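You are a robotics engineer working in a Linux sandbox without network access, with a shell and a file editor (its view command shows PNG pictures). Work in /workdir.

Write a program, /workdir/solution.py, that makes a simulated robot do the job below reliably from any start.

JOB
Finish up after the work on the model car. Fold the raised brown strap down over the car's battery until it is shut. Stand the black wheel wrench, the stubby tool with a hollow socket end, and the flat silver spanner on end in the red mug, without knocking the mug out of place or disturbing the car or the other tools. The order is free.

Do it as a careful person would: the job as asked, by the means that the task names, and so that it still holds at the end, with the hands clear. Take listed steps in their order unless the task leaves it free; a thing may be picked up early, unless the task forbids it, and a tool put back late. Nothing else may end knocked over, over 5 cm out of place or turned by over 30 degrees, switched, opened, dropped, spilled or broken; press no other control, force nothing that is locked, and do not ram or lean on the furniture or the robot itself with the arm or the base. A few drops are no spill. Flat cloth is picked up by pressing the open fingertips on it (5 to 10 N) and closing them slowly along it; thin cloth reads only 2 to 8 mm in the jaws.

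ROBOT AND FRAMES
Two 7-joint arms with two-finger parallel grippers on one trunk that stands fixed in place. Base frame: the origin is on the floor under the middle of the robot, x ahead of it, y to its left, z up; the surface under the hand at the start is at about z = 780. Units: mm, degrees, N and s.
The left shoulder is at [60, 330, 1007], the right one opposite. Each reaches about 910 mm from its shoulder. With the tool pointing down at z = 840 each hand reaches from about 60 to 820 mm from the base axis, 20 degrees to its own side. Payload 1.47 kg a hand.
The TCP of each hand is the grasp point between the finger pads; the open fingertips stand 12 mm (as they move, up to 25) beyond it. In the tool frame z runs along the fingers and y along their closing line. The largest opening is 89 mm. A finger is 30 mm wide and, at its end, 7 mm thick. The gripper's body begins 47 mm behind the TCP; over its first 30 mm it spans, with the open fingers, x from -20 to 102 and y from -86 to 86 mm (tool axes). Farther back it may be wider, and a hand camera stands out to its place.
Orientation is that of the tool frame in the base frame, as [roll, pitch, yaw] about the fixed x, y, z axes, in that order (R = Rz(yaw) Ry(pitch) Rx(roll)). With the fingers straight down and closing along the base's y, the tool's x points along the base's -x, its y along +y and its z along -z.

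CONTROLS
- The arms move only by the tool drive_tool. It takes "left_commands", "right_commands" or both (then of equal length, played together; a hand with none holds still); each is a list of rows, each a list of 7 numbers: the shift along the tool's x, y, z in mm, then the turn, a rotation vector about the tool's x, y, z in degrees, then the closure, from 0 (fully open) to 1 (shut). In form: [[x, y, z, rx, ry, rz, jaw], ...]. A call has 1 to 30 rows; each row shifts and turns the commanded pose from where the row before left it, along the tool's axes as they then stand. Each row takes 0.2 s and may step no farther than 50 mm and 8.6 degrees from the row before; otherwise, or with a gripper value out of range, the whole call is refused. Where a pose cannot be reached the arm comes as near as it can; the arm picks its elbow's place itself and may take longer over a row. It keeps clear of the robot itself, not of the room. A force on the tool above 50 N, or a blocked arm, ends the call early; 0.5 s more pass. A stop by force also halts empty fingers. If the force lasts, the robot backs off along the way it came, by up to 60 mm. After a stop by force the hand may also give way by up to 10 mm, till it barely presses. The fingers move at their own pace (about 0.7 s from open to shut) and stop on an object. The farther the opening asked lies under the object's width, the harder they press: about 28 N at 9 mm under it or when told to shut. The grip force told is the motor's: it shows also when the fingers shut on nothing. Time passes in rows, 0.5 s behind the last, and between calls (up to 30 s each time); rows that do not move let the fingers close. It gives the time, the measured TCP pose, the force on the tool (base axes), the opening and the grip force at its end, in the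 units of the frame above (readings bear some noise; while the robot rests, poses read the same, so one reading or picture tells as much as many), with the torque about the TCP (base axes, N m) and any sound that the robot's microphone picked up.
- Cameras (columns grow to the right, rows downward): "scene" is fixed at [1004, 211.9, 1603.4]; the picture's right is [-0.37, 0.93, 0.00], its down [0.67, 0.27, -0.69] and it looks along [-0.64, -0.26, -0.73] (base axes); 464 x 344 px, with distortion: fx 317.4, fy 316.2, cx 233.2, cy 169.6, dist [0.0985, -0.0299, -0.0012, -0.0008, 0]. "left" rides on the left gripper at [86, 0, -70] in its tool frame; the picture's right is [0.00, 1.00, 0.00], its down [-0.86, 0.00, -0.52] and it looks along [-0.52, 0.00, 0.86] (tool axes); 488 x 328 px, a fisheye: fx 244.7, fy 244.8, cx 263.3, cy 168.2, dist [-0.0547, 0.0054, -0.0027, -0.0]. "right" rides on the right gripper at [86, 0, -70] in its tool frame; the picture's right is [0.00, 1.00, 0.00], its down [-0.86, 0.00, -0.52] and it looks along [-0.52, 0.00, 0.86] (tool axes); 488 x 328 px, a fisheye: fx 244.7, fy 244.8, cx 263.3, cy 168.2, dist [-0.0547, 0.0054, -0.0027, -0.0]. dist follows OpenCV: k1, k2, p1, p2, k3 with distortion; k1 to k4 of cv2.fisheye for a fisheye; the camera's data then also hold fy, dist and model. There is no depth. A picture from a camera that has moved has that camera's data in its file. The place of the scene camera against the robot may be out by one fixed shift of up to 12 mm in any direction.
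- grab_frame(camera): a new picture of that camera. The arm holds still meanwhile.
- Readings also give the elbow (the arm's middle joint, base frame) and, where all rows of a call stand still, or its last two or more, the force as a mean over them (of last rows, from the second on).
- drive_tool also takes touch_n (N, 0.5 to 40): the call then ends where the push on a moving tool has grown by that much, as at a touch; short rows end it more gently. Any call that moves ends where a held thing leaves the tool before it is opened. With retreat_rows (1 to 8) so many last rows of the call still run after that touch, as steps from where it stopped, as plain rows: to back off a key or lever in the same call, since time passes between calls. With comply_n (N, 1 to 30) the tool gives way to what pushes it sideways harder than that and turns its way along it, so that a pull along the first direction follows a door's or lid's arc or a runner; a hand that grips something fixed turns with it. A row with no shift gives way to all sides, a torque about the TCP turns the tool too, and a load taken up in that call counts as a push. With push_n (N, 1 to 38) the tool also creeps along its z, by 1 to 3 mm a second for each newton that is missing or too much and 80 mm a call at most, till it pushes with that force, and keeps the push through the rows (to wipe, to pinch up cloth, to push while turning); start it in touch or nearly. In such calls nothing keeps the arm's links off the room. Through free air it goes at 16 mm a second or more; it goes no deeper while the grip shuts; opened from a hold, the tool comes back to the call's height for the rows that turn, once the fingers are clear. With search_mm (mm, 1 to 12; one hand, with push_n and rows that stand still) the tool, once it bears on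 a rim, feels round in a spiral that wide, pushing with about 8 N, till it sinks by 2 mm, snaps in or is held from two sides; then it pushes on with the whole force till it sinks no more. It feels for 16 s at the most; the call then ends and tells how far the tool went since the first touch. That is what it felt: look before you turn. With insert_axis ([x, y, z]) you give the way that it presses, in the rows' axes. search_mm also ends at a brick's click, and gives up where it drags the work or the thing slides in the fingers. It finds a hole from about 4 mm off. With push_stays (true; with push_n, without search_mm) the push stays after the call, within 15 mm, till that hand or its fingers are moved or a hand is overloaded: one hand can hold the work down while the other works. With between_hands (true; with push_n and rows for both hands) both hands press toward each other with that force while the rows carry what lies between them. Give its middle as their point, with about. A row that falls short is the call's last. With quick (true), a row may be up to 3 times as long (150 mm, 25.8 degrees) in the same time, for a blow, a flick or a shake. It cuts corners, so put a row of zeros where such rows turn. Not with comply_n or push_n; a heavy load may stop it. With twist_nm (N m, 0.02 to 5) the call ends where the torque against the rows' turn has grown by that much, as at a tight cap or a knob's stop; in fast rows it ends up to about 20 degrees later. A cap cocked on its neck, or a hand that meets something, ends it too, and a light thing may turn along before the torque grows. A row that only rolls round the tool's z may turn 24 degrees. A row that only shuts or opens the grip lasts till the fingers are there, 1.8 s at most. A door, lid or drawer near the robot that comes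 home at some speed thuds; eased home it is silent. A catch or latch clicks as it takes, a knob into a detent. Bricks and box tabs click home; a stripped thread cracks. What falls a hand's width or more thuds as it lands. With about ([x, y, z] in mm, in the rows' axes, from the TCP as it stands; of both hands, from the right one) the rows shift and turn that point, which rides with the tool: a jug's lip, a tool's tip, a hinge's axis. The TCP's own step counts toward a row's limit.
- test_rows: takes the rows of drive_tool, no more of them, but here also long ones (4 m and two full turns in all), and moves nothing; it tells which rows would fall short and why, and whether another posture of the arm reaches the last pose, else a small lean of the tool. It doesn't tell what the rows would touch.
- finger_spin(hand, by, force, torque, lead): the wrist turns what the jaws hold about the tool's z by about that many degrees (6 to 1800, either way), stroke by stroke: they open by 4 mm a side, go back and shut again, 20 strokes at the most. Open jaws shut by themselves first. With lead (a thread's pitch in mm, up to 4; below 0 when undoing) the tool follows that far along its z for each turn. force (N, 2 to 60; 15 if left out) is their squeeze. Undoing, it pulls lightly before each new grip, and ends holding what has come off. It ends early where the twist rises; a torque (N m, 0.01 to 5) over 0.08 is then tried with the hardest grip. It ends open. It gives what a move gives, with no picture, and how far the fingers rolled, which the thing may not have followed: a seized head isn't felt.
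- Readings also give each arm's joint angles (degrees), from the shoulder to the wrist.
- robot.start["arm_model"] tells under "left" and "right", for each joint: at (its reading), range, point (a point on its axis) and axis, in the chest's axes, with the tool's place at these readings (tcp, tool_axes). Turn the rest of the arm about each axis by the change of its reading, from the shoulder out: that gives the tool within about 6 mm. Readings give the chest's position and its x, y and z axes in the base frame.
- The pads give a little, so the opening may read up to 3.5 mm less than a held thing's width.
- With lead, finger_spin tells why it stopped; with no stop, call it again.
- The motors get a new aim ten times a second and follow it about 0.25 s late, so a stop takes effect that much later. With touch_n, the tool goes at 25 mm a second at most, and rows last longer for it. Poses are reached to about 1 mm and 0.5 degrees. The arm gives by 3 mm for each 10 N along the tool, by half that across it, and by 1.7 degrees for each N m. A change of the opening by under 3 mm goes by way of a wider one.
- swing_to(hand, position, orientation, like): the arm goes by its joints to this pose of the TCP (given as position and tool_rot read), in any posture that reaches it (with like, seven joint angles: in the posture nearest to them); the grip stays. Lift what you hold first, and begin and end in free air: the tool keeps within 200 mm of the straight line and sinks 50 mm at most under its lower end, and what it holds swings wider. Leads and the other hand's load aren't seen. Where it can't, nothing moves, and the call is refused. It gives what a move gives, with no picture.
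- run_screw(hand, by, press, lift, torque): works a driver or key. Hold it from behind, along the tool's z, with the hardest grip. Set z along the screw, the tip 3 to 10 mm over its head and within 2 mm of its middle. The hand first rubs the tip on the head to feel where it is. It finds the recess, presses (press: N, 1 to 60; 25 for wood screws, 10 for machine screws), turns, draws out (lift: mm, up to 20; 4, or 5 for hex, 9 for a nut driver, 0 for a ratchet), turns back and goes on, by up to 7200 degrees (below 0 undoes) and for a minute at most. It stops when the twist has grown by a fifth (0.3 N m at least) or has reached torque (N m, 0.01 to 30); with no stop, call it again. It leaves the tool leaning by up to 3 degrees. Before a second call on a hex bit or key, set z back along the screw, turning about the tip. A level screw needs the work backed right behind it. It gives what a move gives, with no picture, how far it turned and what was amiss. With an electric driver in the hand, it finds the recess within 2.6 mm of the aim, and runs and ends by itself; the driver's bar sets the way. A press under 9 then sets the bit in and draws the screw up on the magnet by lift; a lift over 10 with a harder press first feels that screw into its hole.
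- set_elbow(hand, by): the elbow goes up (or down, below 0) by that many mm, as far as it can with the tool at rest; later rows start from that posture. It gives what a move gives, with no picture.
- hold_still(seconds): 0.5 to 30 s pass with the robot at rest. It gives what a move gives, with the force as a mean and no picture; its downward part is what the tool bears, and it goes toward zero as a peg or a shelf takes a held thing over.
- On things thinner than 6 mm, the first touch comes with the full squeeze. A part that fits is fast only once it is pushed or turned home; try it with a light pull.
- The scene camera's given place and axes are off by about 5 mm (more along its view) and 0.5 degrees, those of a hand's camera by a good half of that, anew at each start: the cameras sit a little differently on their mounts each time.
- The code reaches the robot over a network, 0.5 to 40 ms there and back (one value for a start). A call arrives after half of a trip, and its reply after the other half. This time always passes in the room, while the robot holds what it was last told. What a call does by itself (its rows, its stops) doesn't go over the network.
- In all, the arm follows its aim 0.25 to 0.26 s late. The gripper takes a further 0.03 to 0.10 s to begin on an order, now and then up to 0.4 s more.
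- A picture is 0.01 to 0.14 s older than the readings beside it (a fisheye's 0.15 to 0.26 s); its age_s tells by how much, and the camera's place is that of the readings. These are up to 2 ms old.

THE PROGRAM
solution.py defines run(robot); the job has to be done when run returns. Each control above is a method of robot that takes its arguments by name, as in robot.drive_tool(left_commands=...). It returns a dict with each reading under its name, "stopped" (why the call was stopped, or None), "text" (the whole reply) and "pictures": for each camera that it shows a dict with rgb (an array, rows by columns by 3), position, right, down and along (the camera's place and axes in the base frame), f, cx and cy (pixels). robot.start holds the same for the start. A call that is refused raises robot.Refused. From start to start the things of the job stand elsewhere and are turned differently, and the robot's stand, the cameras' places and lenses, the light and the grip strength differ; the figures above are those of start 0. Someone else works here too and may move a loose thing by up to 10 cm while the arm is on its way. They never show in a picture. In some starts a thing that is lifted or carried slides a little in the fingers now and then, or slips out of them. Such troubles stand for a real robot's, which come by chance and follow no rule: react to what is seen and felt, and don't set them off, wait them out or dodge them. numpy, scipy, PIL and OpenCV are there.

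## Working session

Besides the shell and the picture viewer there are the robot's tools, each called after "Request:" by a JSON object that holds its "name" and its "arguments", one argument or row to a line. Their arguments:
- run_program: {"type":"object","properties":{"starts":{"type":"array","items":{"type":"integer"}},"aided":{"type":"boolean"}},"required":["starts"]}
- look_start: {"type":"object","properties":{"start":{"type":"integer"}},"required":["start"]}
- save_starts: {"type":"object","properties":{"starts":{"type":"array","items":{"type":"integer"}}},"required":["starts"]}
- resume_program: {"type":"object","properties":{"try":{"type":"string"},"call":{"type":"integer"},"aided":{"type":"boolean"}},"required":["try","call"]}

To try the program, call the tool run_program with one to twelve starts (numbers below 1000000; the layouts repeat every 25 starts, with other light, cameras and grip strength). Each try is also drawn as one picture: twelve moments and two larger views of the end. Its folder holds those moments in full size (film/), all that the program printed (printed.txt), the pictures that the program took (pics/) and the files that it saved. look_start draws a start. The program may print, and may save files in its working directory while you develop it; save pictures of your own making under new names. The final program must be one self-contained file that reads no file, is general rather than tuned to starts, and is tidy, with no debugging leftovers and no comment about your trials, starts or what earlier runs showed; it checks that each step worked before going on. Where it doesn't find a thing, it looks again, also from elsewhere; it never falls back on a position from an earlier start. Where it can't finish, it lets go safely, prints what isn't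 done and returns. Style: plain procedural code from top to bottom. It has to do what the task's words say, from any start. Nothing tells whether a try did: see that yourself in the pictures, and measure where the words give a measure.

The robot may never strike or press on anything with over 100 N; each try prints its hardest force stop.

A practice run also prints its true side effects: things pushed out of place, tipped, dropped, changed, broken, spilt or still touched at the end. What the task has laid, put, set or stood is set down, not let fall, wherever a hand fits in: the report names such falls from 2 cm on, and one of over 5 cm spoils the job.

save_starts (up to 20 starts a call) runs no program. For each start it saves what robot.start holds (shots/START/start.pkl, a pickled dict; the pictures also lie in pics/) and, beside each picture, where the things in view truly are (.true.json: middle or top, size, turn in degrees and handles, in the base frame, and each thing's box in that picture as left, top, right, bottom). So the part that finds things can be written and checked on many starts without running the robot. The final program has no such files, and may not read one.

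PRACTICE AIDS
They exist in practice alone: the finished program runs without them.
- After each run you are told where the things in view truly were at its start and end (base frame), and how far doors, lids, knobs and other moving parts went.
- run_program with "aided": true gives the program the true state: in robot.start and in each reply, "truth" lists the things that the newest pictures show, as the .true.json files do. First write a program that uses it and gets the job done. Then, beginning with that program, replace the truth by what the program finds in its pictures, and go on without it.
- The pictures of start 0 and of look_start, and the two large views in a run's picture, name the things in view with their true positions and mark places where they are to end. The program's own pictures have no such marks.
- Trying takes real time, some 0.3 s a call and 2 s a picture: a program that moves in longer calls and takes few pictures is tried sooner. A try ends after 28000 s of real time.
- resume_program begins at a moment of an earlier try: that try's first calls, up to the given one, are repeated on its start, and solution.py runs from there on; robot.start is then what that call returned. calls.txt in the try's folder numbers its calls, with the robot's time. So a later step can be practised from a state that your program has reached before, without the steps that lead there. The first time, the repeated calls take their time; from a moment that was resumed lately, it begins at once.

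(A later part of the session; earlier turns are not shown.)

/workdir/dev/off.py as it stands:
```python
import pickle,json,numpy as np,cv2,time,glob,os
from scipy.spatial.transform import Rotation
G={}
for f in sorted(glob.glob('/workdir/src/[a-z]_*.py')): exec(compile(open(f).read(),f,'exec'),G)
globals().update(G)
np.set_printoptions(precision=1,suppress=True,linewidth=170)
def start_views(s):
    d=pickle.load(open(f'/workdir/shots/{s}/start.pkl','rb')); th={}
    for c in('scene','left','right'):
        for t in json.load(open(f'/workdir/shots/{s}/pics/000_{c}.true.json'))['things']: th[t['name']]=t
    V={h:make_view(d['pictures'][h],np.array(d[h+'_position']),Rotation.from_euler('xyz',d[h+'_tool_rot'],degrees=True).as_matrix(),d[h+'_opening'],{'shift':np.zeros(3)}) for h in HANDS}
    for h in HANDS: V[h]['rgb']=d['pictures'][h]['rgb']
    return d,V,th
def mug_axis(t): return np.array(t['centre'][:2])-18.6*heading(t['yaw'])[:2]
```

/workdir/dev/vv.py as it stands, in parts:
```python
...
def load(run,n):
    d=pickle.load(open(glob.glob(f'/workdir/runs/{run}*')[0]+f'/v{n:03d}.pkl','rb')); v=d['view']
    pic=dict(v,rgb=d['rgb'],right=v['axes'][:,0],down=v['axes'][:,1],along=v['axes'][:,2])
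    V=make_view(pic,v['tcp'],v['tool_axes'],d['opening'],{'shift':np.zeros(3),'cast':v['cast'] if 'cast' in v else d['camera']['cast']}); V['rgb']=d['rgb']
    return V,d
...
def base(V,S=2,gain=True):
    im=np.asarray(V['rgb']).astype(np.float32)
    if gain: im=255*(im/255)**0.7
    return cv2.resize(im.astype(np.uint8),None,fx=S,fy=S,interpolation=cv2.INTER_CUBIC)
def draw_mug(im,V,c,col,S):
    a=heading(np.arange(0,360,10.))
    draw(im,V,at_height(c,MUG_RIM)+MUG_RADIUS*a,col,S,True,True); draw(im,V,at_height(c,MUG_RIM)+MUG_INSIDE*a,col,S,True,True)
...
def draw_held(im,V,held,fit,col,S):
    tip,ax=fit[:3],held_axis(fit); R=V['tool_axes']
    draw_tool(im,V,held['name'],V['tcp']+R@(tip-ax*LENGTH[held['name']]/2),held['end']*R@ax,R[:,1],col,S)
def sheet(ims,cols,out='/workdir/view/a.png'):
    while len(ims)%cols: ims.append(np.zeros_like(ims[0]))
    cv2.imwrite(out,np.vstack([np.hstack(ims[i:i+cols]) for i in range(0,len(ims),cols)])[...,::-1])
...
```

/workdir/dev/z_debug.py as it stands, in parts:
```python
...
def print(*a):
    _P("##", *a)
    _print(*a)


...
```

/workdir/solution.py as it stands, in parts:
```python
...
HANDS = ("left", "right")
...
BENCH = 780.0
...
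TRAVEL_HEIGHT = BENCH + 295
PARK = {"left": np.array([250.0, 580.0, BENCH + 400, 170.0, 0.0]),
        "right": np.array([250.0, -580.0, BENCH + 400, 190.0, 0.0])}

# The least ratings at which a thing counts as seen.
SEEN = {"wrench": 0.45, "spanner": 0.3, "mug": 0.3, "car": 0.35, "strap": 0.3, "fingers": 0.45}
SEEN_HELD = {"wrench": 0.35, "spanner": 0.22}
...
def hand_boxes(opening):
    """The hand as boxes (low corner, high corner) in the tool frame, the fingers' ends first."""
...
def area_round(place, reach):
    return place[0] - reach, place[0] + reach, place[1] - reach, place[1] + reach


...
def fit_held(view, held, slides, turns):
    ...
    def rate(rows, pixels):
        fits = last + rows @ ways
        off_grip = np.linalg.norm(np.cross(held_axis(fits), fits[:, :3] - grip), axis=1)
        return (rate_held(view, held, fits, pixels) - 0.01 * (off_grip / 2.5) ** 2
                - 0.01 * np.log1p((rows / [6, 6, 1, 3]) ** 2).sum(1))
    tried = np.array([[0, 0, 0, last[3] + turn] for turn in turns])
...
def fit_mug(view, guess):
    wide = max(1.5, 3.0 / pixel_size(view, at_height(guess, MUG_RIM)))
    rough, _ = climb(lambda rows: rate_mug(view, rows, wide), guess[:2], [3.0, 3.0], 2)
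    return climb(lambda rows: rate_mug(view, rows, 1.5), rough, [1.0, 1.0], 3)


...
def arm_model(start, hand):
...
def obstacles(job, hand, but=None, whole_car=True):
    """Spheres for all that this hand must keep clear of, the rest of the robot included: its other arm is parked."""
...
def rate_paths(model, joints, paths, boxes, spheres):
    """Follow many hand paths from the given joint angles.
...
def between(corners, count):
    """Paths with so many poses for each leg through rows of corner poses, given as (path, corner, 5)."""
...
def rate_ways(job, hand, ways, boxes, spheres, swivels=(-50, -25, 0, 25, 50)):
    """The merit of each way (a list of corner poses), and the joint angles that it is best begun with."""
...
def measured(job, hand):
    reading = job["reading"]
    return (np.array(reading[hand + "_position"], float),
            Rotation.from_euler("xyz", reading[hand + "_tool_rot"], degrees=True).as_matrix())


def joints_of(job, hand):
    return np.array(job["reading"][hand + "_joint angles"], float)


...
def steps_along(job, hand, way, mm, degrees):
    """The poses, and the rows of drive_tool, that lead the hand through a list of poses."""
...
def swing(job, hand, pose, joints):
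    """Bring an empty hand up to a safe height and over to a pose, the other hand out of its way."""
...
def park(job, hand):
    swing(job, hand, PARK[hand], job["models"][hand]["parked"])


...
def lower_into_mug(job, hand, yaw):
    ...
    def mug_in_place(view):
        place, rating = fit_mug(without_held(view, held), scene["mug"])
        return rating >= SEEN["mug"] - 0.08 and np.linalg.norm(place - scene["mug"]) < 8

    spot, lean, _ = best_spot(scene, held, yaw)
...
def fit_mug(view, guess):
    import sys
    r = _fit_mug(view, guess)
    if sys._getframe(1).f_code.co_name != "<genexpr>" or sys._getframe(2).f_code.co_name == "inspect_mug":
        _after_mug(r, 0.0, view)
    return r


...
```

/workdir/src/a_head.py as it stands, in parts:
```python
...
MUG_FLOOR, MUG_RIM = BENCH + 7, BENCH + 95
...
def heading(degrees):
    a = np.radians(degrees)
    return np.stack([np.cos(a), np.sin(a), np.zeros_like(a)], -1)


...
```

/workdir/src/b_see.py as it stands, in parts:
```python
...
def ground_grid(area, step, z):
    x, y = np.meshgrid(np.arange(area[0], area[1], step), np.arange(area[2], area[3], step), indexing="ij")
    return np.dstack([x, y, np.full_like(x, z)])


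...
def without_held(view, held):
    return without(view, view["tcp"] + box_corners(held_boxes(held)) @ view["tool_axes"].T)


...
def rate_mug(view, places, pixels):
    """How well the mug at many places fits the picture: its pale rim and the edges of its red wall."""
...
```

```bash
cd /workdir && cat > L <<'E'
#!/bin/bash
# L run [grep-args]: compact log
cut -c1-${W:-165} /workdir/runs/$1*/log.txt | grep -v "fingers \(left\|right\)\|   stand \[\|camera "
E
chmod +x L; ./L 009_start13 | sed -n '20,34p;88,112p'; echo; ./L 009_start0 | grep -B14 -A3 "##" | head -70; echo; ./L 009_start5 | grep -B12 "did not go"; grep -h standing runs/009*/log.txt | cut -c1-140
```

```text
[ 21    54s] swing right -> [ 547.2    8.9 1102.7  180.    -8. ] q [  35.6   19.5    1.5   71.2   -5.3   83.1 -142.6]
[ 22    54s]   strap car [601.1 -75.9  -0.2] angle 1.5 r=0.72 err [ 1.2 -0.2  0. ] now -0.0 0.3s
[ 22    54s]   grip left end 1 fit [15.8  0.  22.2 20. ] open 46.0 merit 5.4 stand False 1.6s
[ 23    62s] swing right -> [ 250. -580. 1180.  190.    0.] q [-52.1 -27.1  -0.4 107.2  -0.2  99.8 117.5]
[ 24    65s] ## Wrench: the left arm cannot swing to where it should
[ 24    65s]   grip left end -1 fit [48.6  0.  34.2 20. ] open 46.0 merit 5.3 stand False 1.6s
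[ 25    69s] ## Wrench: the left arm cannot swing to where it should
[ 25    69s]   grip left end 1 fit [15.8  0.  22.2 20. ] open 46.0 merit 4.4 stand False 1.6s
[ 26    74s] ## Wrench: the left arm cannot swing to where it should
[ 26    74s]   grip left end -1 fit [48.6  0.  34.2 20. ] open 46.0 merit 4.3 stand False 1.6s
[ 27    77s] ## Wrench: the left arm cannot swing to where it should
[ 27    77s]   grip left end 1 fit [15.8  0.  22.2 20. ] open 46.0 merit 3.4 stand False 1.5s
[ 28    81s] ## Wrench: the left arm cannot swing to where it should
[ 28    81s]   grip left end -1 fit [48.6  0.  34.2 20. ] open 46.0 merit 3.3 stand False 1.4s
[ 29    85s] ## Wrench: the left arm cannot swing to where it should
[ 79   201s] drive right -> [ 208.5 -234.   878.7  266.3   40. ]  F [0.2, 0.1, -0.6] op 36.1
[ 80   201s]   v20 find wrench [ 207.  -246.    86.6  780. ] r=0.25 err [ -2. -40.] -179.4 0.7s
[ 80   201s] ## Wrench: the wrench has moved
[ 81   204s] drive right -> [ 208.5 -234.   908.7  266.3   40. ]  F [-0.2, -0.2, 0.5] op 36.1
[ 82   205s] drive right -> [ 208.5 -234.  1075.   266.3   40. ]  F [1.1, 0.0, -0.2] op 36.1
[ 82   205s]   grip right end 1 fit [14.8  0.  32.9 40. ] open 46.0 merit 3.0 stand False 1.3s
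[ 83   208s] swing right -> [ 208.5 -234.  1068.7  266.3   40. ] q [ 26.9 -36.9  24.5 133.3 -12.7 111.  135.4]
[ 85   209s]   v21 find wrench [ 210.5 -203.5  266.3  780. ] r=0.72 err [1.5 2.5] 0.3 0.6s
[ 85   209s]   v21 mug [ 336. -109.] r=0.08 err [-2.7  5.3] 0.2s
[ 85   209s]   grip right end 1 fit [14.8  0.  32.9 40. ] open 36.0 merit 0.2 stand False 1.6s
[ 88   214s] drive right -> [ 208.5 -234.   878.7  266.3   40. ]  F [0.0, 0.0, 1.3] op 35.9
[ 89   214s]   v22 find wrench [ 209.5 -203.5  267.1  780. ] r=0.55 err [0.5 2.5] 1.1 0.6s
[ 90   217s] drive right -> [ 208.  -234.   840.7  267.1   40. ]  F [0.2, 0.3, 0.5] op 35.9
[ 91   217s]   v23 find wrench [ 159.5 -308.5  298.   780. ] r=0.02 err [ -49.5 -102.5] 32.0 0.5s
[ 91   217s] ## Wrench: the wrench has moved
[ 92   219s] drive right -> [ 208.  -234.   870.7  267.1   40. ]  F [-0.7, -0.1, -0.4] op 35.9
[ 93   220s] drive right -> [ 208.  -234.  1075.   267.1   40. ]  F [0.4, 0.9, -0.6] op 35.9
[ 93   220s]   grip right end 1 fit [14.8  0.  32.9 40. ] open 46.0 merit 3.1 stand False 1.6s
[ 94   223s] swing right -> [ 208.  -234.  1068.7  267.1   40. ] q [ 27.2 -37.2  24.6 133.5 -12.9 110.9 134.7]
[ 96   224s]   v24 find wrench [ 210.5 -203.   266.6  780. ] r=0.72 err [1.5 3. ] 0.5 0.5s
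[ 96   224s]   v24 mug [ 334.8 -108.5] r=0.08 err [-3.9  5.8] 0.1s
[ 96   224s]   grip right end 1 fit [14.8  0.  32.9 40. ] open 36.0 merit 0.2 stand False 1.4s
[ 99   229s] drive right -> [ 208.7 -233.5  878.7  266.6   40. ]  F [0.1, -0.2, -0.3] op 35.8
[100   229s]   v25 find wrench [ 208.  -231.5   88.2  780. ] r=0.28 err [ -1.  -25.5] -177.9 0.6s
[100   229s] ## Wrench: the wrench has moved

[ 16    46s] swing right -> [ 637.1 -119.  1102.7  180.2   -8. ] q [   4.3   25.5   25.1   64.8  -13.9   84.7 -153.3]
[ 19    49s] swing right -> [ 605.1   40.9 1100.   180.2  -18. ] q [  39.8   27.2   -2.9   63.6   -9.7   75.1 -141.5]
[ 21    51s] swing right -> [ 546.9  -39.3 1102.7  180.2   -8. ] q [  34.2   12.8   -1.9   80.6   -3.7   79.8 -147.4]
[ 22    51s]   strap car [ 599.6 -130.2    0.4] angle 0.5 r=0.79 err [-1.6 -3.5  0. ] now -0.0 0.3s
[ 22    51s]   grip left end -1 fit [72.   0.  93.4 45. ] open 46.0 merit 5.6 stand True 2.2s
[ 23    60s] swing right -> [ 250. -580. 1180.  190.    0.] q [-51.2 -27.   -1.1 107.1  -0.3  99.9 117.6]
[ 24    63s] swing left -> [ 358.1 -132.4 1068.2   -8.6   45. ] q [ 59.7  -2.6   9.7 115.5 -49.6  53.3  86.9]
[ 25    63s]   v7 find wrench [ 411.5 -136.   171.   780. ] r=0.76 err [-1.5  0. ] 0.0 0.7s
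[ 25    63s]   v7 mug [ 111.5 -121.5] r=0.00 err [-116.9 -118.1] 0.1s
[ 25    63s]   grip left end -1 fit [72.   0.  93.4 45. ] open 46.0 merit 5.4 stand True 2.7s
[ 28    69s] drive left -> [ 358.2 -127.6  878.2   -9.    45. ]  F [0.7, 0.3, 0.4] op 45.5
[ 29    69s]   v8 find wrench [ 412.5 -137.5  171.   780. ] r=0.70 err [13.5 -8.5] 0.0 0.5s
[ 30    72s] drive left -> [ 359.2 -129.1  840.2   -9.    45. ]  F [0.6, 0.3, -0.7] op 45.5
[ 31    72s]   v9 find wrench [429.  -35.5 267.2 780. ] r=0.08 err [100.   66.5] 99.2 0.6s
[ 31    72s] ## Wrench: the wrench has moved
[ 32    74s] drive left -> [ 359.2 -129.1  870.2   -9.    45. ]  F [1.1, -0.1, 0.3] op 45.5
[ 33    76s] drive left -> [ 359.2 -129.1 1075.    -9.    45. ]  F [0.7, 0.1, 0.2] op 45.5
[ 33    76s]   grip left end -1 fit [72.   0.  93.4 45. ] open 46.0 merit 5.4 stand True 2.4s
--
[ 55   117s]   v15 held wrench d=[ 0.8  0.  11.2  4.8] reach 117 r=0.45 err(tool) [2.4 0.4 5. ] tilt 59 true(tool) [35.9 -0.4 31.7] 0.8s
[ 55   117s]   v15 mug [228.2  -2.2] r=0.61 err [-0.2  1.2] 0.3s
[ 57   123s] drive left -> [ 170.8 -102.3  974.6   -0.   -10. ]  F [-0.9, -0.2, -2.0] op 25.9
[ 58   123s]   v16 held wrench d=[ 0.3  0.3 -0.3  0.2] reach 117 r=0.49 err(tool) [2.7 1.4 4.3] tilt 59 true(tool) [35.9 -1.1 31.9] 1.0s
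[ 58   123s]   v16 mug [228.2  -3. ] r=0.60 err [-0.2  0.4] 0.3s
[ 58   123s]   spot [-16.   0.] lean 0 worth 4.0
[ 60   128s] drive left -> [ 244.6   -3.  1008.5    0.   -64.2]  F [0.0, 0.1, -1.5] op 25.9
[ 61   128s]   v17 held wrench d=[  0.1  -0.3 -10.2  -5.2] reach 113 r=0.54 err(tool) [ 0.5  0.5 -0.2] tilt 87 true(tool) [35.6 -0.8 31.9] 0.4s
[ 62   130s] drive left -> [245.2  -3.3 991.    0.  -69.4]  F [-0.2, 0.1, -1.7] op 25.9
[ 63   130s]   v18 mug [228.   -3.5] r=0.27 err [-0.4 -0.1] 0.0s
[ 63   130s]   v18 held wrench d=[-0.4  0.3  0.1  0. ] reach 113 r=0.61 err(tool) [-0.3  0.1  0.5] tilt 90 true(tool) [36.1 -0.1 31.3] 0.4s
[ 63   130s]   spot [-16.   0.] lean 0 worth 3.3
[ 64   134s] drive left -> [245.2  -3.3 940.    0.  -69.4]  F [0.5, 0.3, -1.6] op 25.9
[ 65   134s]   v19 mug [215.2   1. ] r=0.35 err [-13.2   4.4] 0.0s
[ 65   134s] ## The wrench did not go into the mug as planned; looking again.
[ 66   136s] drive left -> [ 245.2   -3.3 1013.1    0.   -69.4]  F [0.3, -0.4, -1.3] op 25.9
[ 68   141s] drive left -> [ 227.  -119.5  964.6   30.   -10. ]  F [-0.7, 0.1, -1.7] op 25.9
[ 69   141s]   v20 held wrench d=[-0.6  0.  -5.5 -1.6] reach 111 r=0.61 err(tool) [-0.6 -0.1 -3.5] tilt 59 true(tool) [35.6 -0.2 31.3] 0.6s
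--
[113   225s]   v34 mug [227.5  -3.5] r=0.55 err [-0.9 -0.1] 0.0s
[114   229s] drive left -> [274.3  25.4 922.5  30.  -51.7]  F [0.2, -0.4, -1.1] op 15.3
[115   231s] drive left -> [274.3  25.4 917.   30.  -51.7] told [274.3  25.4 900.5  30.  -51.7] TOUCH F [-0.6, 0.0, -0.5] op 15.3
[117   234s] drive left -> [318.5  50.9 957.3  30.  -51.7]  F [1.2, 0.5, 0.0] op 40.2
[118   236s] drive left -> [ 318.5   50.9 1075.    30.   -51.7]  F [0.3, 0.5, -0.1] op 40.2
[119   237s] swing left -> [ 200.9   12.4 1083.6  -28.    12. ] q [ 63.1 -33.3   6.  130.5  -4.6  73.6  41.4]
[121   239s]   v35 mug [227.2  -3. ] r=0.58 err [-1.2  0.4] 0.1s
[122   242s] swing left -> [ 104.7  -40.5 1051.   197.   -10. ] q [ 83.1 -18.8   5.1 122.   -8.2  79.3 -73.2]
[124   244s] swing left -> [ 264.7 -125.6 1051.   -73.   -10. ] q [67.6 12.9 -1.5 85.6 -0.8 91.4 -6.9]
[125   244s]   v35 standing wrench foot [-12.   2.] lean 3 to -27 r=0.49 err [-2.9  1.6  0.9] tilt 90 1.7s
[125   244s]   v35 find wrench [259.8   6.5  18.8 875. ] r=0.14 err [38.8 10.5] 51.8 0.5s
[125   244s]   v35 standing spanner foot [4. 6.] lean 17 to 25 r=0.31 err [-2.3  0.3 -0.6] tilt 105 9.7s
[125   244s]   v35 find spanner [199.8 -29.5  80.3 875. ] r=0.10 err [-56.2 -42.5] 56.3 1.1s
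[126   262s] swing left -> [ 250.  580. 1180.  170.    0.] q [-52.2 -27.   -0.6 107.2   0.  100.  117.4]
[126   262s] ## The strap is shut and both tools stand in the mug.

[ 41    91s] drive left -> [480.5  40.4 962.6 240.  -10. ]  F [0.4, 0.3, -0.6] op 25.8
[ 42    91s]   v11 held wrench d=[ 1.8  1.8  0.8 -0.1] reach 112 r=0.76 err(tool) [ 0.2  1.4 -0.6] tilt 31 true(tool) [35.5  0.4 31.2] 0.8s
[ 42    91s]   v11 mug [363.   41.5] r=0.56 err [-2.4  0.2] 0.3s
[ 42    91s]   spot [ 8. 14.] lean 0 worth 2.9
[ 44    96s] drive left -> [ 355.2   28.  1000.4  240.   -69. ]  F [0.1, 0.3, -0.8] op 25.8
[ 45    96s]   v12 held wrench d=[1.8 1.8 0.6 0.2] reach 112 r=0.66 err(tool) [ 0.8  1.1 -0.8] tilt 90 true(tool) [35.   0.7 31. ] 0.8s
[ 46    98s] drive left -> [355.2  28.  988.4 240.  -69. ]  F [0.5, -0.6, -0.9] op 25.8
[ 47    98s]   v13 mug [364.5  42.2] r=0.29 err [-0.9  0.9] 0.0s
[ 47    98s]   v13 held wrench d=[1.9 1.8 1.5 0.8] reach 113 r=0.66 err(tool) [ 1.2  2.2 -0.5] tilt 90 true(tool) [35.1 -0.4 31. ] 0.7s
[ 47    98s]   spot [ 6. 14.] lean 0 worth 3.1
[ 48   102s] drive left -> [357.2  27.8 940.  240.  -68.2]  F [-0.4, 0.7, -0.7] op 25.8
[ 49   102s]   v14 mug [367.2  52.5] r=0.31 err [ 1.8 11.2] 0.0s
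[ 49   102s] ## The wrench did not go into the mug as planned; looking again.
[ 88   174s]   v24 standing wrench foot [-12.   4.] lean 4 to -45 r=0.50 err [-3.1  2.4  0.9] tilt 90 1.4s
[125   244s]   v35 standing wrench foot [-12.   2.] lean 3 to -27 r=0.49 err [-2.9  1.6  0.9] tilt 90 1.7s
[125   244s]   v35 standing spanner foot [4. 6.] lean 17 to 25 r=0.31 err [-2.3  0.3 -0.6] tilt 105 9.7s
[ 73   178s]   v16 standing spanner foot [4. 0.] lean 19 to 60 r=0.38 err [-0.3 -1.7  0.5] tilt 109 6.5s
[ 62   132s]   v15 standing wrench foot [-18.2  -7.8] lean 1 to -23 r=0.43 err [-1.5  1.   1. ] tilt 90 1.6s
[114   242s]   v30 standing wrench foot [-20.  -2.] lean 4 to -83 r=0.40 err [-0.5  2.8  0.8] tilt 90 1.2s
[114   242s]   v30 standing spanner foot [-1.2 -6.6] lean 24 to 50 r=0.40 err [ 1.3 -1.7  0.6] tilt 115 8.4s
[ 72   142s]   v19 standing wrench foot [10.2 19.8] lean 3 to -99 r=0.39 err [-2.1  3.   0.9] tilt 90 1.4s
[124   248s]   v34 standing wrench foot [8. 8.] lean 2 to 69 r=0.42 err [-1.3 -1.3  1. ] tilt 90 1.6s
[124   248s]   v34 standing spanner foot [ 5.2 -8.6] lean 15 to -83 r=0.28 err [ 0.9  3.  -1. ] tilt 101 9.8s
```

```bash
cd /workdir/dev && cat > t14.py <<'E'
from vv import *
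import re
ims=[]
for f in sorted(glob.glob('/workdir/runs/00[89]*/v*.pkl')):
    run=f.split('/')[3]; n=int(f[-7:-4]); d=pickle.load(open(f,'rb'))
    if not d['held']: continue
    v=d['view']; foot=v['tcp']+v['tool_axes']@d['held']['fit'][:3]; m=mug_axis(d['truth']['mug'])
    if np.linalg.norm(foot[:2]-m)>35 or foot[2]>MUG_RIM+12: continue
    V,d=load(run,n); W=without_held(V,d['held'])
    near=ground_grid((-4,5,-4,5),2.0,0).reshape(-1,3)[:,:2]
    r=rate_mug(W,m+near,2.0).max()
    off=[max(rate_mug(W,m+R*heading(a)[:2]+near,2.0).max() for a in np.arange(0,360,20.)) for R in (15,25,40,60,90)]
    print(run,n,d['held']['name'][0],int(foot[2]),int(d['held']['fit'][3]),'%.2f'%r,' '.join('%.2f'%o for o in off))
    if (run,n) in (('009_start0',19),('009_start5',14),('009_start0',15),('009_start5',13)):
        im=base(V,1.3); im[cv2.resize(W['planes'][...,3],im.shape[1::-1])<.5]//=2; draw_mug(im,V,m,(0,255,0),1.3); ims.append(im)
V,d=load('009_start0',15); im=base(V,1.3); draw_held(im,V,d['held'],d['held']['fit'],(255,255,0),1.3); ims.append(im)
sheet(ims,2)
E
python3 t14.py
```

```text
008_start0 13 w 883 45 0.48 0.12 0.09 0.10 0.10 0.07
008_start0 14 w 830 45 0.48 0.20 0.17 0.10 0.14 0.10
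008_start0 52 s 882 45 0.40 0.13 0.11 0.10 0.10 0.06
008_start0 53 s 830 45 0.52 0.21 0.15 0.12 0.13 0.10
008_start0 56 s 883 44 0.46 0.14 0.09 0.06 0.11 0.06
008_start0 57 s 833 44 0.53 0.20 0.16 0.13 0.14 0.09
008_start0 60 s 882 44 0.45 0.13 0.11 0.06 0.10 0.05
008_start0 61 s 832 44 0.52 0.17 0.16 0.13 0.13 0.09
008_start0 64 s 883 44 0.47 0.14 0.10 0.05 0.11 0.05
008_start0 65 s 832 44 0.55 0.18 0.18 0.10 0.13 0.12
008_start1 13 w 881 48 0.37 0.16 0.12 0.11 0.10 0.11
008_start1 14 w 831 48 0.38 0.25 0.21 0.16 0.20 0.06
008_start1 25 s 882 43 0.65 0.23 0.20 0.13 0.11 0.07
008_start1 26 s 832 43 0.56 0.33 0.23 0.20 0.13 0.10
008_start2 24 s 883 45 0.31 0.09 0.05 0.04 0.05 0.03
008_start2 36 s 882 44 0.35 0.14 0.09 0.08 0.08 0.08
008_start2 37 s 832 44 0.44 0.22 0.20 0.11 0.14 0.10
009_start0 18 w 882 20 0.28 0.09 0.07 0.07 0.09 0.07
009_start0 19 w 831 20 0.26 0.35 0.35 0.34 0.23 0.18
009_start0 22 w 883 25 0.36 0.10 0.10 0.10 0.05 0.04
009_start0 23 w 832 25 0.39 0.33 0.20 0.17 0.12 0.11
009_start0 33 s 881 42 0.65 0.23 0.20 0.14 0.15 0.07
009_start0 34 s 831 42 0.58 0.26 0.20 0.18 0.21 0.09
009_start13 14 s 881 45 0.51 0.16 0.09 0.13 0.12 0.05
009_start13 15 s 831 45 0.62 0.30 0.20 0.18 0.16 0.11
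009_start2 13 w 882 47 0.53 0.15 0.09 0.12 0.05 0.06
009_start2 14 w 830 47 0.42 0.28 0.17 0.18 0.10 0.05
009_start2 28 s 883 48 0.58 0.23 0.17 0.16 0.12 0.02
009_start2 29 s 831 47 0.53 0.26 0.17 0.16 0.19 0.14
009_start5 13 w 882 21 0.29 0.13 0.10 0.07 0.06 0.08
009_start5 14 w 831 21 0.35 0.37 0.32 0.19 0.19 0.23
009_start5 17 w 883 21 0.28 0.11 0.08 0.07 0.06 0.07
009_start5 18 w 832 21 0.41 0.42 0.35 0.19 0.22 0.20
009_start5 32 s 881 44 0.54 0.23 0.21 0.18 0.15 0.05
009_start5 33 s 831 44 0.53 0.36 0.19 0.20 0.24 0.17
```

View /workdir/view/a.png

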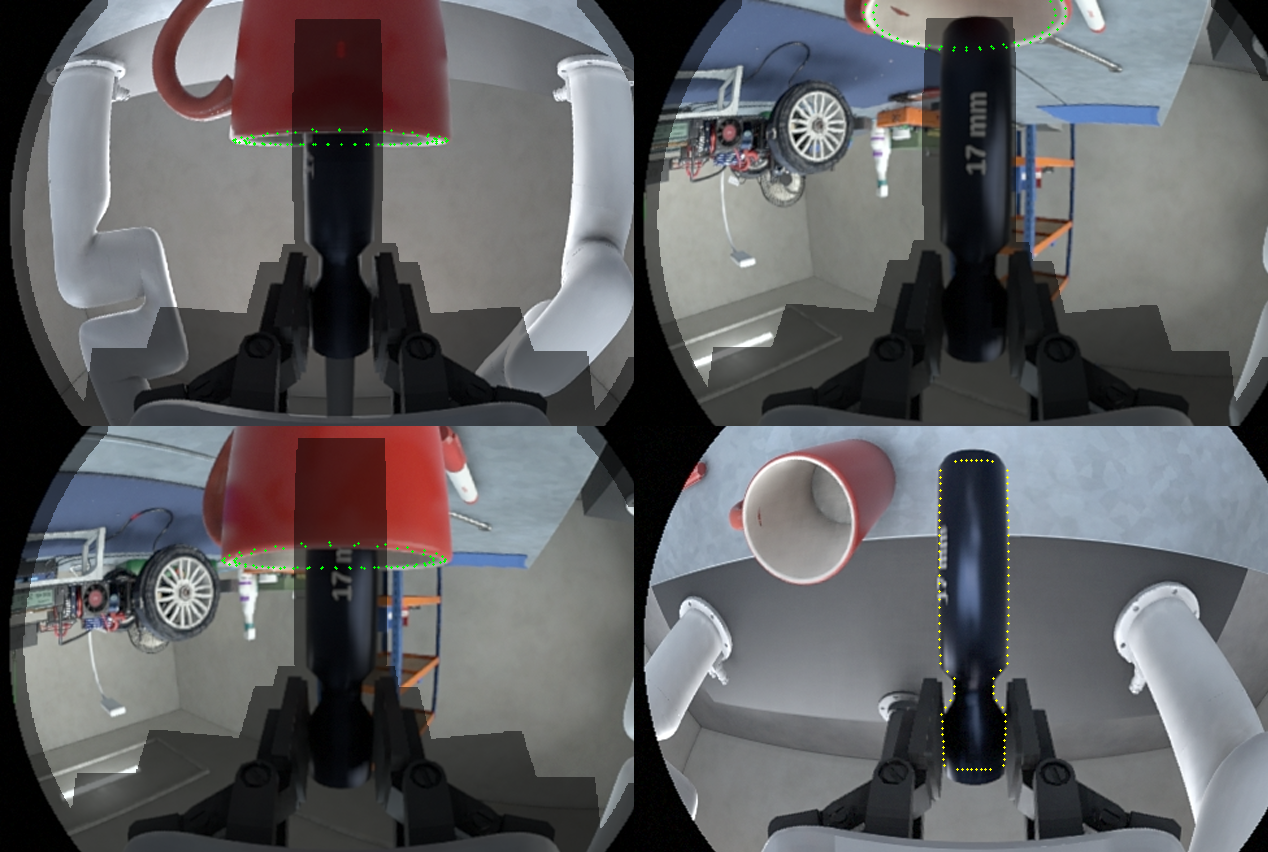

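```bash
cd /workdir && cat > dev/ed.py <<'E'
import os; os.chdir('/workdir')
def sub(p, a, b, new):
    s=open(p).read(); i=s.index(a); j=s.index(b,i) if b else len(s)
    open(p,'w').write(s[:i]+new+s[j:])
def rep(p, old, new):
    s=open(p).read(); assert s.count(old)==1,(p,old,s.count(old)); open(p,'w').write(s.replace(old,new))
A,B,C,D=('src/'+n+'.py' for n in('a_head','b_see','c_plan','d_act'))
E
cd dev; python3 - <<'E'
from ed import *
rep(D,'''        place, rating = fit_mug(without_held(view, held), scene["mug"])
        return rating >= SEEN["mug"] - 0.08 and np.linalg.norm(place - scene["mug"]) < 8
''','''        places = ground_grid(area_round(scene["mug"], 5), 2.0, 0.0).reshape(-1, 3)
        return rate_mug(without_held(view, held), places, 2.0).max() >= SEEN["mug from close"]
''')
rep(A,'"mug": 0.3, "car"','"mug": 0.3, "mug from close": 0.21, "car"')
rep(B,'- 0.01 * np.log1p((rows / [6, 6, 1, 3]) ** 2).sum(1))','- 0.015 * np.log1p((rows / [6, 4, 1, 3]) ** 2).sum(1))')
rep(A,'[250.0, 580.0, BENCH + 400, 170.0, 0.0]','[360.0, 660.0, BENCH + 400, 170.0, 0.0]')
rep(A,'[250.0, -580.0, BENCH + 400, 190.0, 0.0]','[360.0, -660.0, BENCH + 400, 190.0, 0.0]')
E
cd /workdir; cat > dev/probe1.py <<'E'

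def run(robot):
    job = {"robot": robot, "reading": robot.start, "models": {hand: arm_model(robot.start, hand) for hand in HANDS},
           "closure": dict.fromkeys(HANDS, 0.0), "held": dict.fromkeys(HANDS), "heard": "", "last hand": "right",
           "scene": {"car": None, "mug": None, "lying": {}, "standing": {}}}
    job["aim"] = {hand: measured(job, hand) for hand in HANDS}
    park(job, "right"); print(joints_of(job, "right"))
    np.set_printoptions(precision=0, suppress=True)
    out = open("log.txt", "w")
    for yaw, pitch in ((-40, 45), (266, 20), (266, 0), (0, 45), (0, 12), (-45, -10), (180, 12), (86, 20)):
        p0 = np.array([300, 0, 1090, yaw, pitch], float)
        m, j = rate_ways(job, "left", [[p0]], hand_boxes(89), obstacles(job, "left"), (0,))
        swing(job, "left", p0, j[0])
        for x in (150, 210, 280):
            way = [np.array([x, y, 1070, yaw, pitch], float) for y in range(0, -421, -20)]
            poses, rows = steps_along(job, "left", way, 400, 30)
            t = robot.test_rows(left_commands=rows)
            t = t if isinstance(t, str) else t["text"]
            g = [rate_paths(job["models"]["left"], joints_of(job, "left")[None], between([[p0, w]], 4), hand_boxes(89), obstacles(job, "left"))[:2] for w in way]
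            print(yaw, pitch, x, "gap", np.array([a[0][0] for a in g]), "room", np.array([a[1][0] for a in g])[::3], "\n    ", t[:230], file=out)
E
cat src/[a-d]_*.py dev/probe1.py > solution.py
```

```text
(no output)
```

Request:
{"name": "run_program", "arguments": {
  "starts": [13],
  "aided": true
}}

```text
start 13: the program ran to its end; ended at 46 s after 33 calls; force stops 0; side effects: none; picture: runs/010_start13/film.png
truly, at the start (base frame, mm): wheel wrench middle [209.0, -206.0, 793.0], turned -94.0 degrees; mug middle [321.0, -120.0, 827.0], turned -162.0 degrees; car stand middle [742.0, 84.0, 818.0], turned -90.0 degrees; spanner middle [348.0, 331.0, 784.0], turned -103.0 degrees; left battery strap middle [704.0, -8.0, 953.0], turned to 60.0 degrees (shut 0.0, open 100.0); rear left body pad middle [650.0, -134.0, 955.0], turned to -0.0 degrees (shut -12.0, open 12.0); front left wheel nut middle [600.0, 254.0, 880.0], turned -90.0 degrees; marker pen middle [290.0, 280.0, 789.0], turned -90.0 degrees; rear left wheel middle [622.0, -76.0, 880.0], turned -90.0 degrees; rear left tyre warmer middle [621.0, -76.0, 879.0], turned -90.0 degrees; front left wheel middle [622.0, 254.0, 880.0], turned -90.0 degrees; front left tyre warmer middle [622.0, 254.0, 879.0], turned -90.0 degrees; front left steering knuckle middle [632.0, 254.0, 882.0], turned to 0.0 degrees (shut -18.0, open 18.0); motor fan rotor middle [679.0, 150.0, 876.0], turned to 0.0 degrees (shut 0.0, open 360.0); black battery plug middle [689.0, 96.0, 888.0], turned -90.0 degrees; front left body pad middle [690.0, 337.0, 922.0], turned to -0.0 degrees (shut -12.0, open 12.0)
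truly, at the end (base frame, mm): wheel wrench middle [209.0, -206.0, 793.0], turned -94.0 degrees; mug middle [321.0, -120.0, 827.0], turned -162.0 degrees; car stand middle [742.0, 84.0, 818.0], turned -90.0 degrees; spanner middle [348.0, 331.0, 784.0], turned -103.0 degrees; left battery strap middle [704.0, -8.0, 953.0], turned to 60.0 degrees (shut 0.0, open 100.0); rear left wheel middle [622.0, -76.0, 880.0], turned -90.0 degrees; rear left tyre warmer middle [621.0, -76.0, 879.0], turned -90.0 degrees; rear left body pad middle [650.0, -134.0, 955.0], turned to -0.0 degrees (shut -12.0, open 12.0); marker pen middle [290.0, 280.0, 789.0], turned -90.0 degrees; black battery plug middle [689.0, 96.0, 888.0], turned -90.0 degrees
truly, parts that move: left battery strap turns from 0 (shut) to 100 (open) degrees: 60 at the start, 60 to 60 on the way, 60 at the end; rear left body pad turns from -12 (shut) to 12 (open) degrees: -0 at the start, -0 to -0 on the way, -0 at the end; front left steering knuckle turns from -18 (shut) to 18 (open) degrees: 0 at the start, 0 to 0 on the way, 0 at the end; motor fan rotor turns from 0 (shut) to 360 (open) degrees: 0 at the start, 0 to 0 on the way, 0 at the end; front left body pad turns from -12 (shut) to 12 (open) degrees: -0 at the start, -0 to -0 on the way, -0 at the end
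[-32.7  -2.  -14.7  83.7  -0.3  98.3 122.6]
```

```bash
cd /workdir; python3 - <<'E'
import re
t=open('runs/010_start13/log.txt').read()
t=re.sub(r'\s+',' ',t); t=re.sub(r'(-?\d+ -?\d+ \d+ gap)',r'\n\1',t).replace('. ',' ').replace('100 ','')
for l in t.split('\n'): print(l[:330])
E
```

```text
-40 45 150 gap [ 84 70 58 48 40 36 34 36 42 32 14 -4 -22 -40 -57 -67 -59 -70 -70 -73 -80 -77.] room [ 6 11 11 11 11 11 11 11.] left hand would fall short: row 9, 10, 11, 12, 13, 14, 15, 16, 17, 18, 19, 20, 21, 22 (row 9: the arm would meet the other arm; short by 5.0 mm and 0.0 degrees; no clear posture reaches the last pose fro
-40 45 210 gap [ 82 94 98 95 94 90 73 56 40 24 9 -5 -16 -22 -22 -36 -51 -57 -45 -44.] room [ 5 11 11 11 11 11 11 11.] left hand would fall short: row 11, 12, 13, 14, 15, 16, 17, 18, 19, 20, 21, 22 (row 11: the arm would meet the other arm; short by 19.0 mm and 0.0 degrees; no clear posture reaches the last pose from here) 
-40 45 280 gap [ 91 86 73 62 52 45 41 28 19 13 -1 -16 -30.] room [ 7 11 11 11 11 11 11 11.] left hand would fall short: row 19, 20, 21, 22 (row 19: the arm would meet the other arm; short by 7.0 mm and 0.0 degrees; no clear posture reaches the last pose from here; it does with the tool turned by [-13.0, -3.0, -8.0] degre 
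266 20 150 gap [90 72 54 38 22 9 -1 -6 -5 -16 -30 -49 -62 -61 -59 -50 -45.] room [ 22 30 36 38 38 38 38 -11.] left hand would fall short: row 11, 12, 13, 14, 15, 16, 17, 18, 19, 20, 21, 22 (row 11: the arm would meet the other arm; short by 14.0 mm and 0.0 degrees; no clear posture reaches the last pose from here) 
266 20 210 gap [93 81 71 62 57 46 32 19 8 1 -2 -1 1 3 10.] room [ 26 33 38 38 38 38 38 -21.] left hand would fall short: row 13, 14, 15, 16, 17, 18, 19, 20, 21, 22 (row 13: the arm would meet the other arm; short by 18.0 mm and 0.0 degrees; no clear posture reaches the last pose from here; it does with the tool turned by 
266 20 280 gap [97 87 79 73 69 68 69 70 72 74.] room [ 32 38 38 38 38 38 35 -36.] left hand would fall short: row 20, 21, 22 (row 20: the arm is stretched; short by 3.0 mm and 0.0 degrees; no clear posture reaches the last pose from here; it does with the tool turned by [-23.0, -18.0, 7.0] degrees about the bas 
266 0 150 gap [87 69 51 35 19 6 -3 -7 -7 -21 -37 -56 -63 -62 -58 -51 -44 -42.] room [ 39 48 53 53 53 30 -44 -102.] left hand would fall short: row 8, 9, 10, 11, 12, 13, 14, 15, 16, 17, 18, 19, 20, 21, 22 (row 8: the arm would meet the other arm; short by 5.0 mm and 0.0 degrees; no clear posture reaches the last pose from here) 
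266 0 210 gap [91 79 68 60 55 43 28 14 3 -3 -4 -2 -1 4 8 2.] room [ 42 51 53 53 53 11 -56 -110.] left hand would fall short: row 13, 14, 15, 16, 17, 18, 19, 20, 21, 22 (row 13: the arm would meet the other arm; short by 20.0 mm and 0.0 degrees; no clear posture reaches the last pose from here) 
266 0 280 gap [94 84 76 70 67 66 68 69 67 61 50.] room [ 47 53 53 53 46 -14 -72 -123.] left hand would fall short: row 15, 16, 17, 18, 19, 20, 21, 22 (row 15: the arm is stretched; short by 4.0 mm and 0.0 degrees; no clear posture reaches the last pose from here) 
0 45 150 gap [ -9 -6 1 1 3 8 18 22 15 -3 -20 -34 -40 -58 -70 -70 -71 -70 -70 -70 -70 -77.] room [ 27 28 28 28 28 28 -19 -74.] left hand would fall short: row 8, 9, 10, 11, 12, 13, 14, 15, 16, 17, 18, 19, 20, 21, 22 (row 8: the arm would meet the other arm; short by 20.0 mm and 0.0 degrees; no clear posture reaches the last pose 
0 45 210 gap [ 51 53 57 57 58 61 61 57 42 23 3 -16 -35 -52 -56 -61 -67 -65 -65 -71 -74 -74.] room [ 26 28 28 28 28 28 -13 -68.] left hand would fall short: row 10, 11, 12, 13, 14, 15, 16, 17, 18, 19, 20, 21, 22 (row 10: the arm would meet the other arm; short by 16.0 mm and 0.0 degrees; no clear posture reaches the last pose fro
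0 45 280 gap [86 70 54 40 27 8 -10 -28 -44 -58 -69 -69 -64 -60 -58.] room [ 25 28 28 28 28 28 -12 -68.] left hand would fall short: row 12, 13, 14, 15, 16, 17, 18, 19, 20, 21, 22 (row 12: the arm would meet the other arm; short by 5.0 mm and 0.0 degrees; no clear posture reaches the last pose from here) 
0 12 150 gap [99 80 61 44 27 11 -3 -12 -22 -32 -38 -57 -74 -77 -75 -84 -88 -86.] room [ 36 44 46 46 46 36 -33 -76.] left hand would fall short: row 9, 10, 11, 12, 13, 14, 15, 16, 17, 18, 19, 20, 21, 22 (row 9: the arm would meet the other arm; short by 17.0 mm and 0.0 degrees; no clear posture reaches the last pose from here) 
0 12 210 gap [96 82 69 59 49 36 19 2 -14 -28 -39 -49 -44 -52 -48 -50.] room [ 37 46 46 46 46 32 -41 -96.] left hand would fall short: row 13, 14, 15, 16, 17, 18, 19, 20, 21, 22 (row 13: the arm would meet the other arm; short by 17.0 mm and 0.0 degrees; no clear posture reaches the last pose from here) 
0 12 280 gap [91 77 63 50 40 31 18 22 12 18 3 8.] room [ 41 46 46 46 46 12 -54 -107.] left hand would fall short: row 17, 18, 19, 20, 21, 22 (row 17: the arm is stretched; short by 23.0 mm and 0.0 degrees; no clear posture reaches the last pose from here) 
-45 -10 150 gap [81 63 45 28 13 -1 -15 -29 -40 -40 -31 -29 -19 -16 -18 -19 -10.] room [ 46 57 61 61 43 -25 -84 -140.] left hand would fall short: row 9, 10, 11, 12, 13, 14, 15, 16, 17, 18, 19, 20, 21, 22 (row 9: the arm would meet the other arm; short by 22.0 mm and 0.0 degrees; no clear posture reaches the last pose from here) 
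-45 -10 210 gap [98 84 70 55 42 31 23 18 18 23 28 28 32 33 37 38.] room [ 50 61 61 59 34 -41 -89 -148.] left hand would fall short: row 11, 12, 13, 14, 15, 16, 17, 18, 19, 20, 21, 22 (row 11: the arm would meet the other arm; short by 6.0 mm and 0.0 degrees; no clear posture reaches the last pose from here) 
-45 -10 280 gap [95 90 88 88 90 87 87 90 86 67 49.] room [ 57 61 61 51 -10 -53 -111 -158.] left hand would fall short: row 13, 14, 15, 16, 17, 18, 19, 20, 21, 22 (row 13: the arm is stretched; short by 10.0 mm and 0.0 degrees; no clear posture reaches the last pose from here) 
180 12 150 gap [96 79 64 49 37 27 12 -8 -28 -47 -65 -65 -65 -59 -40 -29 -29.] room [ 41 44 44 44 44 20 -55 -111.] left hand would fall short: row 9, 10, 11, 12, 13, 14, 15, 16, 17, 18, 19, 20, 21, 22 (row 9: the arm would meet the other arm; short by 5.0 mm and 0.0 degrees; no clear posture reaches the last pose from here) 
180 12 210 gap [86 68 50 34 19 6 -3 -6 -6 -6 -6 0 11 15.] room [ 44 44 44 44 44 -10 -69 -120.] left hand would fall short: row 13, 14, 15, 16, 17, 18, 19, 20, 21, 22 (row 13: the arm would meet the other arm; short by 7.0 mm and 0.0 degrees; no clear posture reaches the last pose from here) 
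180 12 280 gap [97 86 76 69 65 63 63 63 63 66 67 62.] room [ 44 44 44 44 33 -37 -90 -142.] left hand would fall short: row 14, 15, 16, 17, 18, 19, 20, 21, 22 (row 14: the arm is stretched; short by 5.0 mm and 0.0 degrees; no clear posture reaches the last pose from here) 
86 20 150 gap [98 79 59 41 22 4 -13 -30 -43 -50 -58 -66 -65 -63 -53 -58 -41 -64 -46.] room [ 13 9 5 2 -22 -68 -124 -189.] left hand would fall short: row 9, 10, 11, 12, 13, 14, 15, 16, 17, 18, 19, 20, 21, 22 (row 9: the arm would meet the other arm; short by 13.0 mm and 0.0 degrees; no clear posture reaches the last pose from he
86 20 210 gap [86 70 54 40 27 15 7 -4 -3 -6 -5 -8 -15 3 -11 -7 -12.] room [ 20 15 11 9 -33 -86 -135 -193.] left hand would fall short: row 12, 13, 14, 15, 16, 17, 18, 19, 20, 21, 22 (row 12: the arm is stretched; short by 18.0 mm and 0.0 degrees; no clear posture reaches the last pose from here) 
86 20 280 gap [95 86 77 64 59 52 57 48 36 51 26 38 33 28.] room [ 26 22 18 18 -45 -97 -135 -202.] left hand would fall short: row 11, 12, 13, 14, 15, 16, 17, 18, 19, 20, 21, 22 (row 11: the arm is stretched; short by 11.0 mm and 0.0 degrees; no clear posture reaches the last pose from here) 
```

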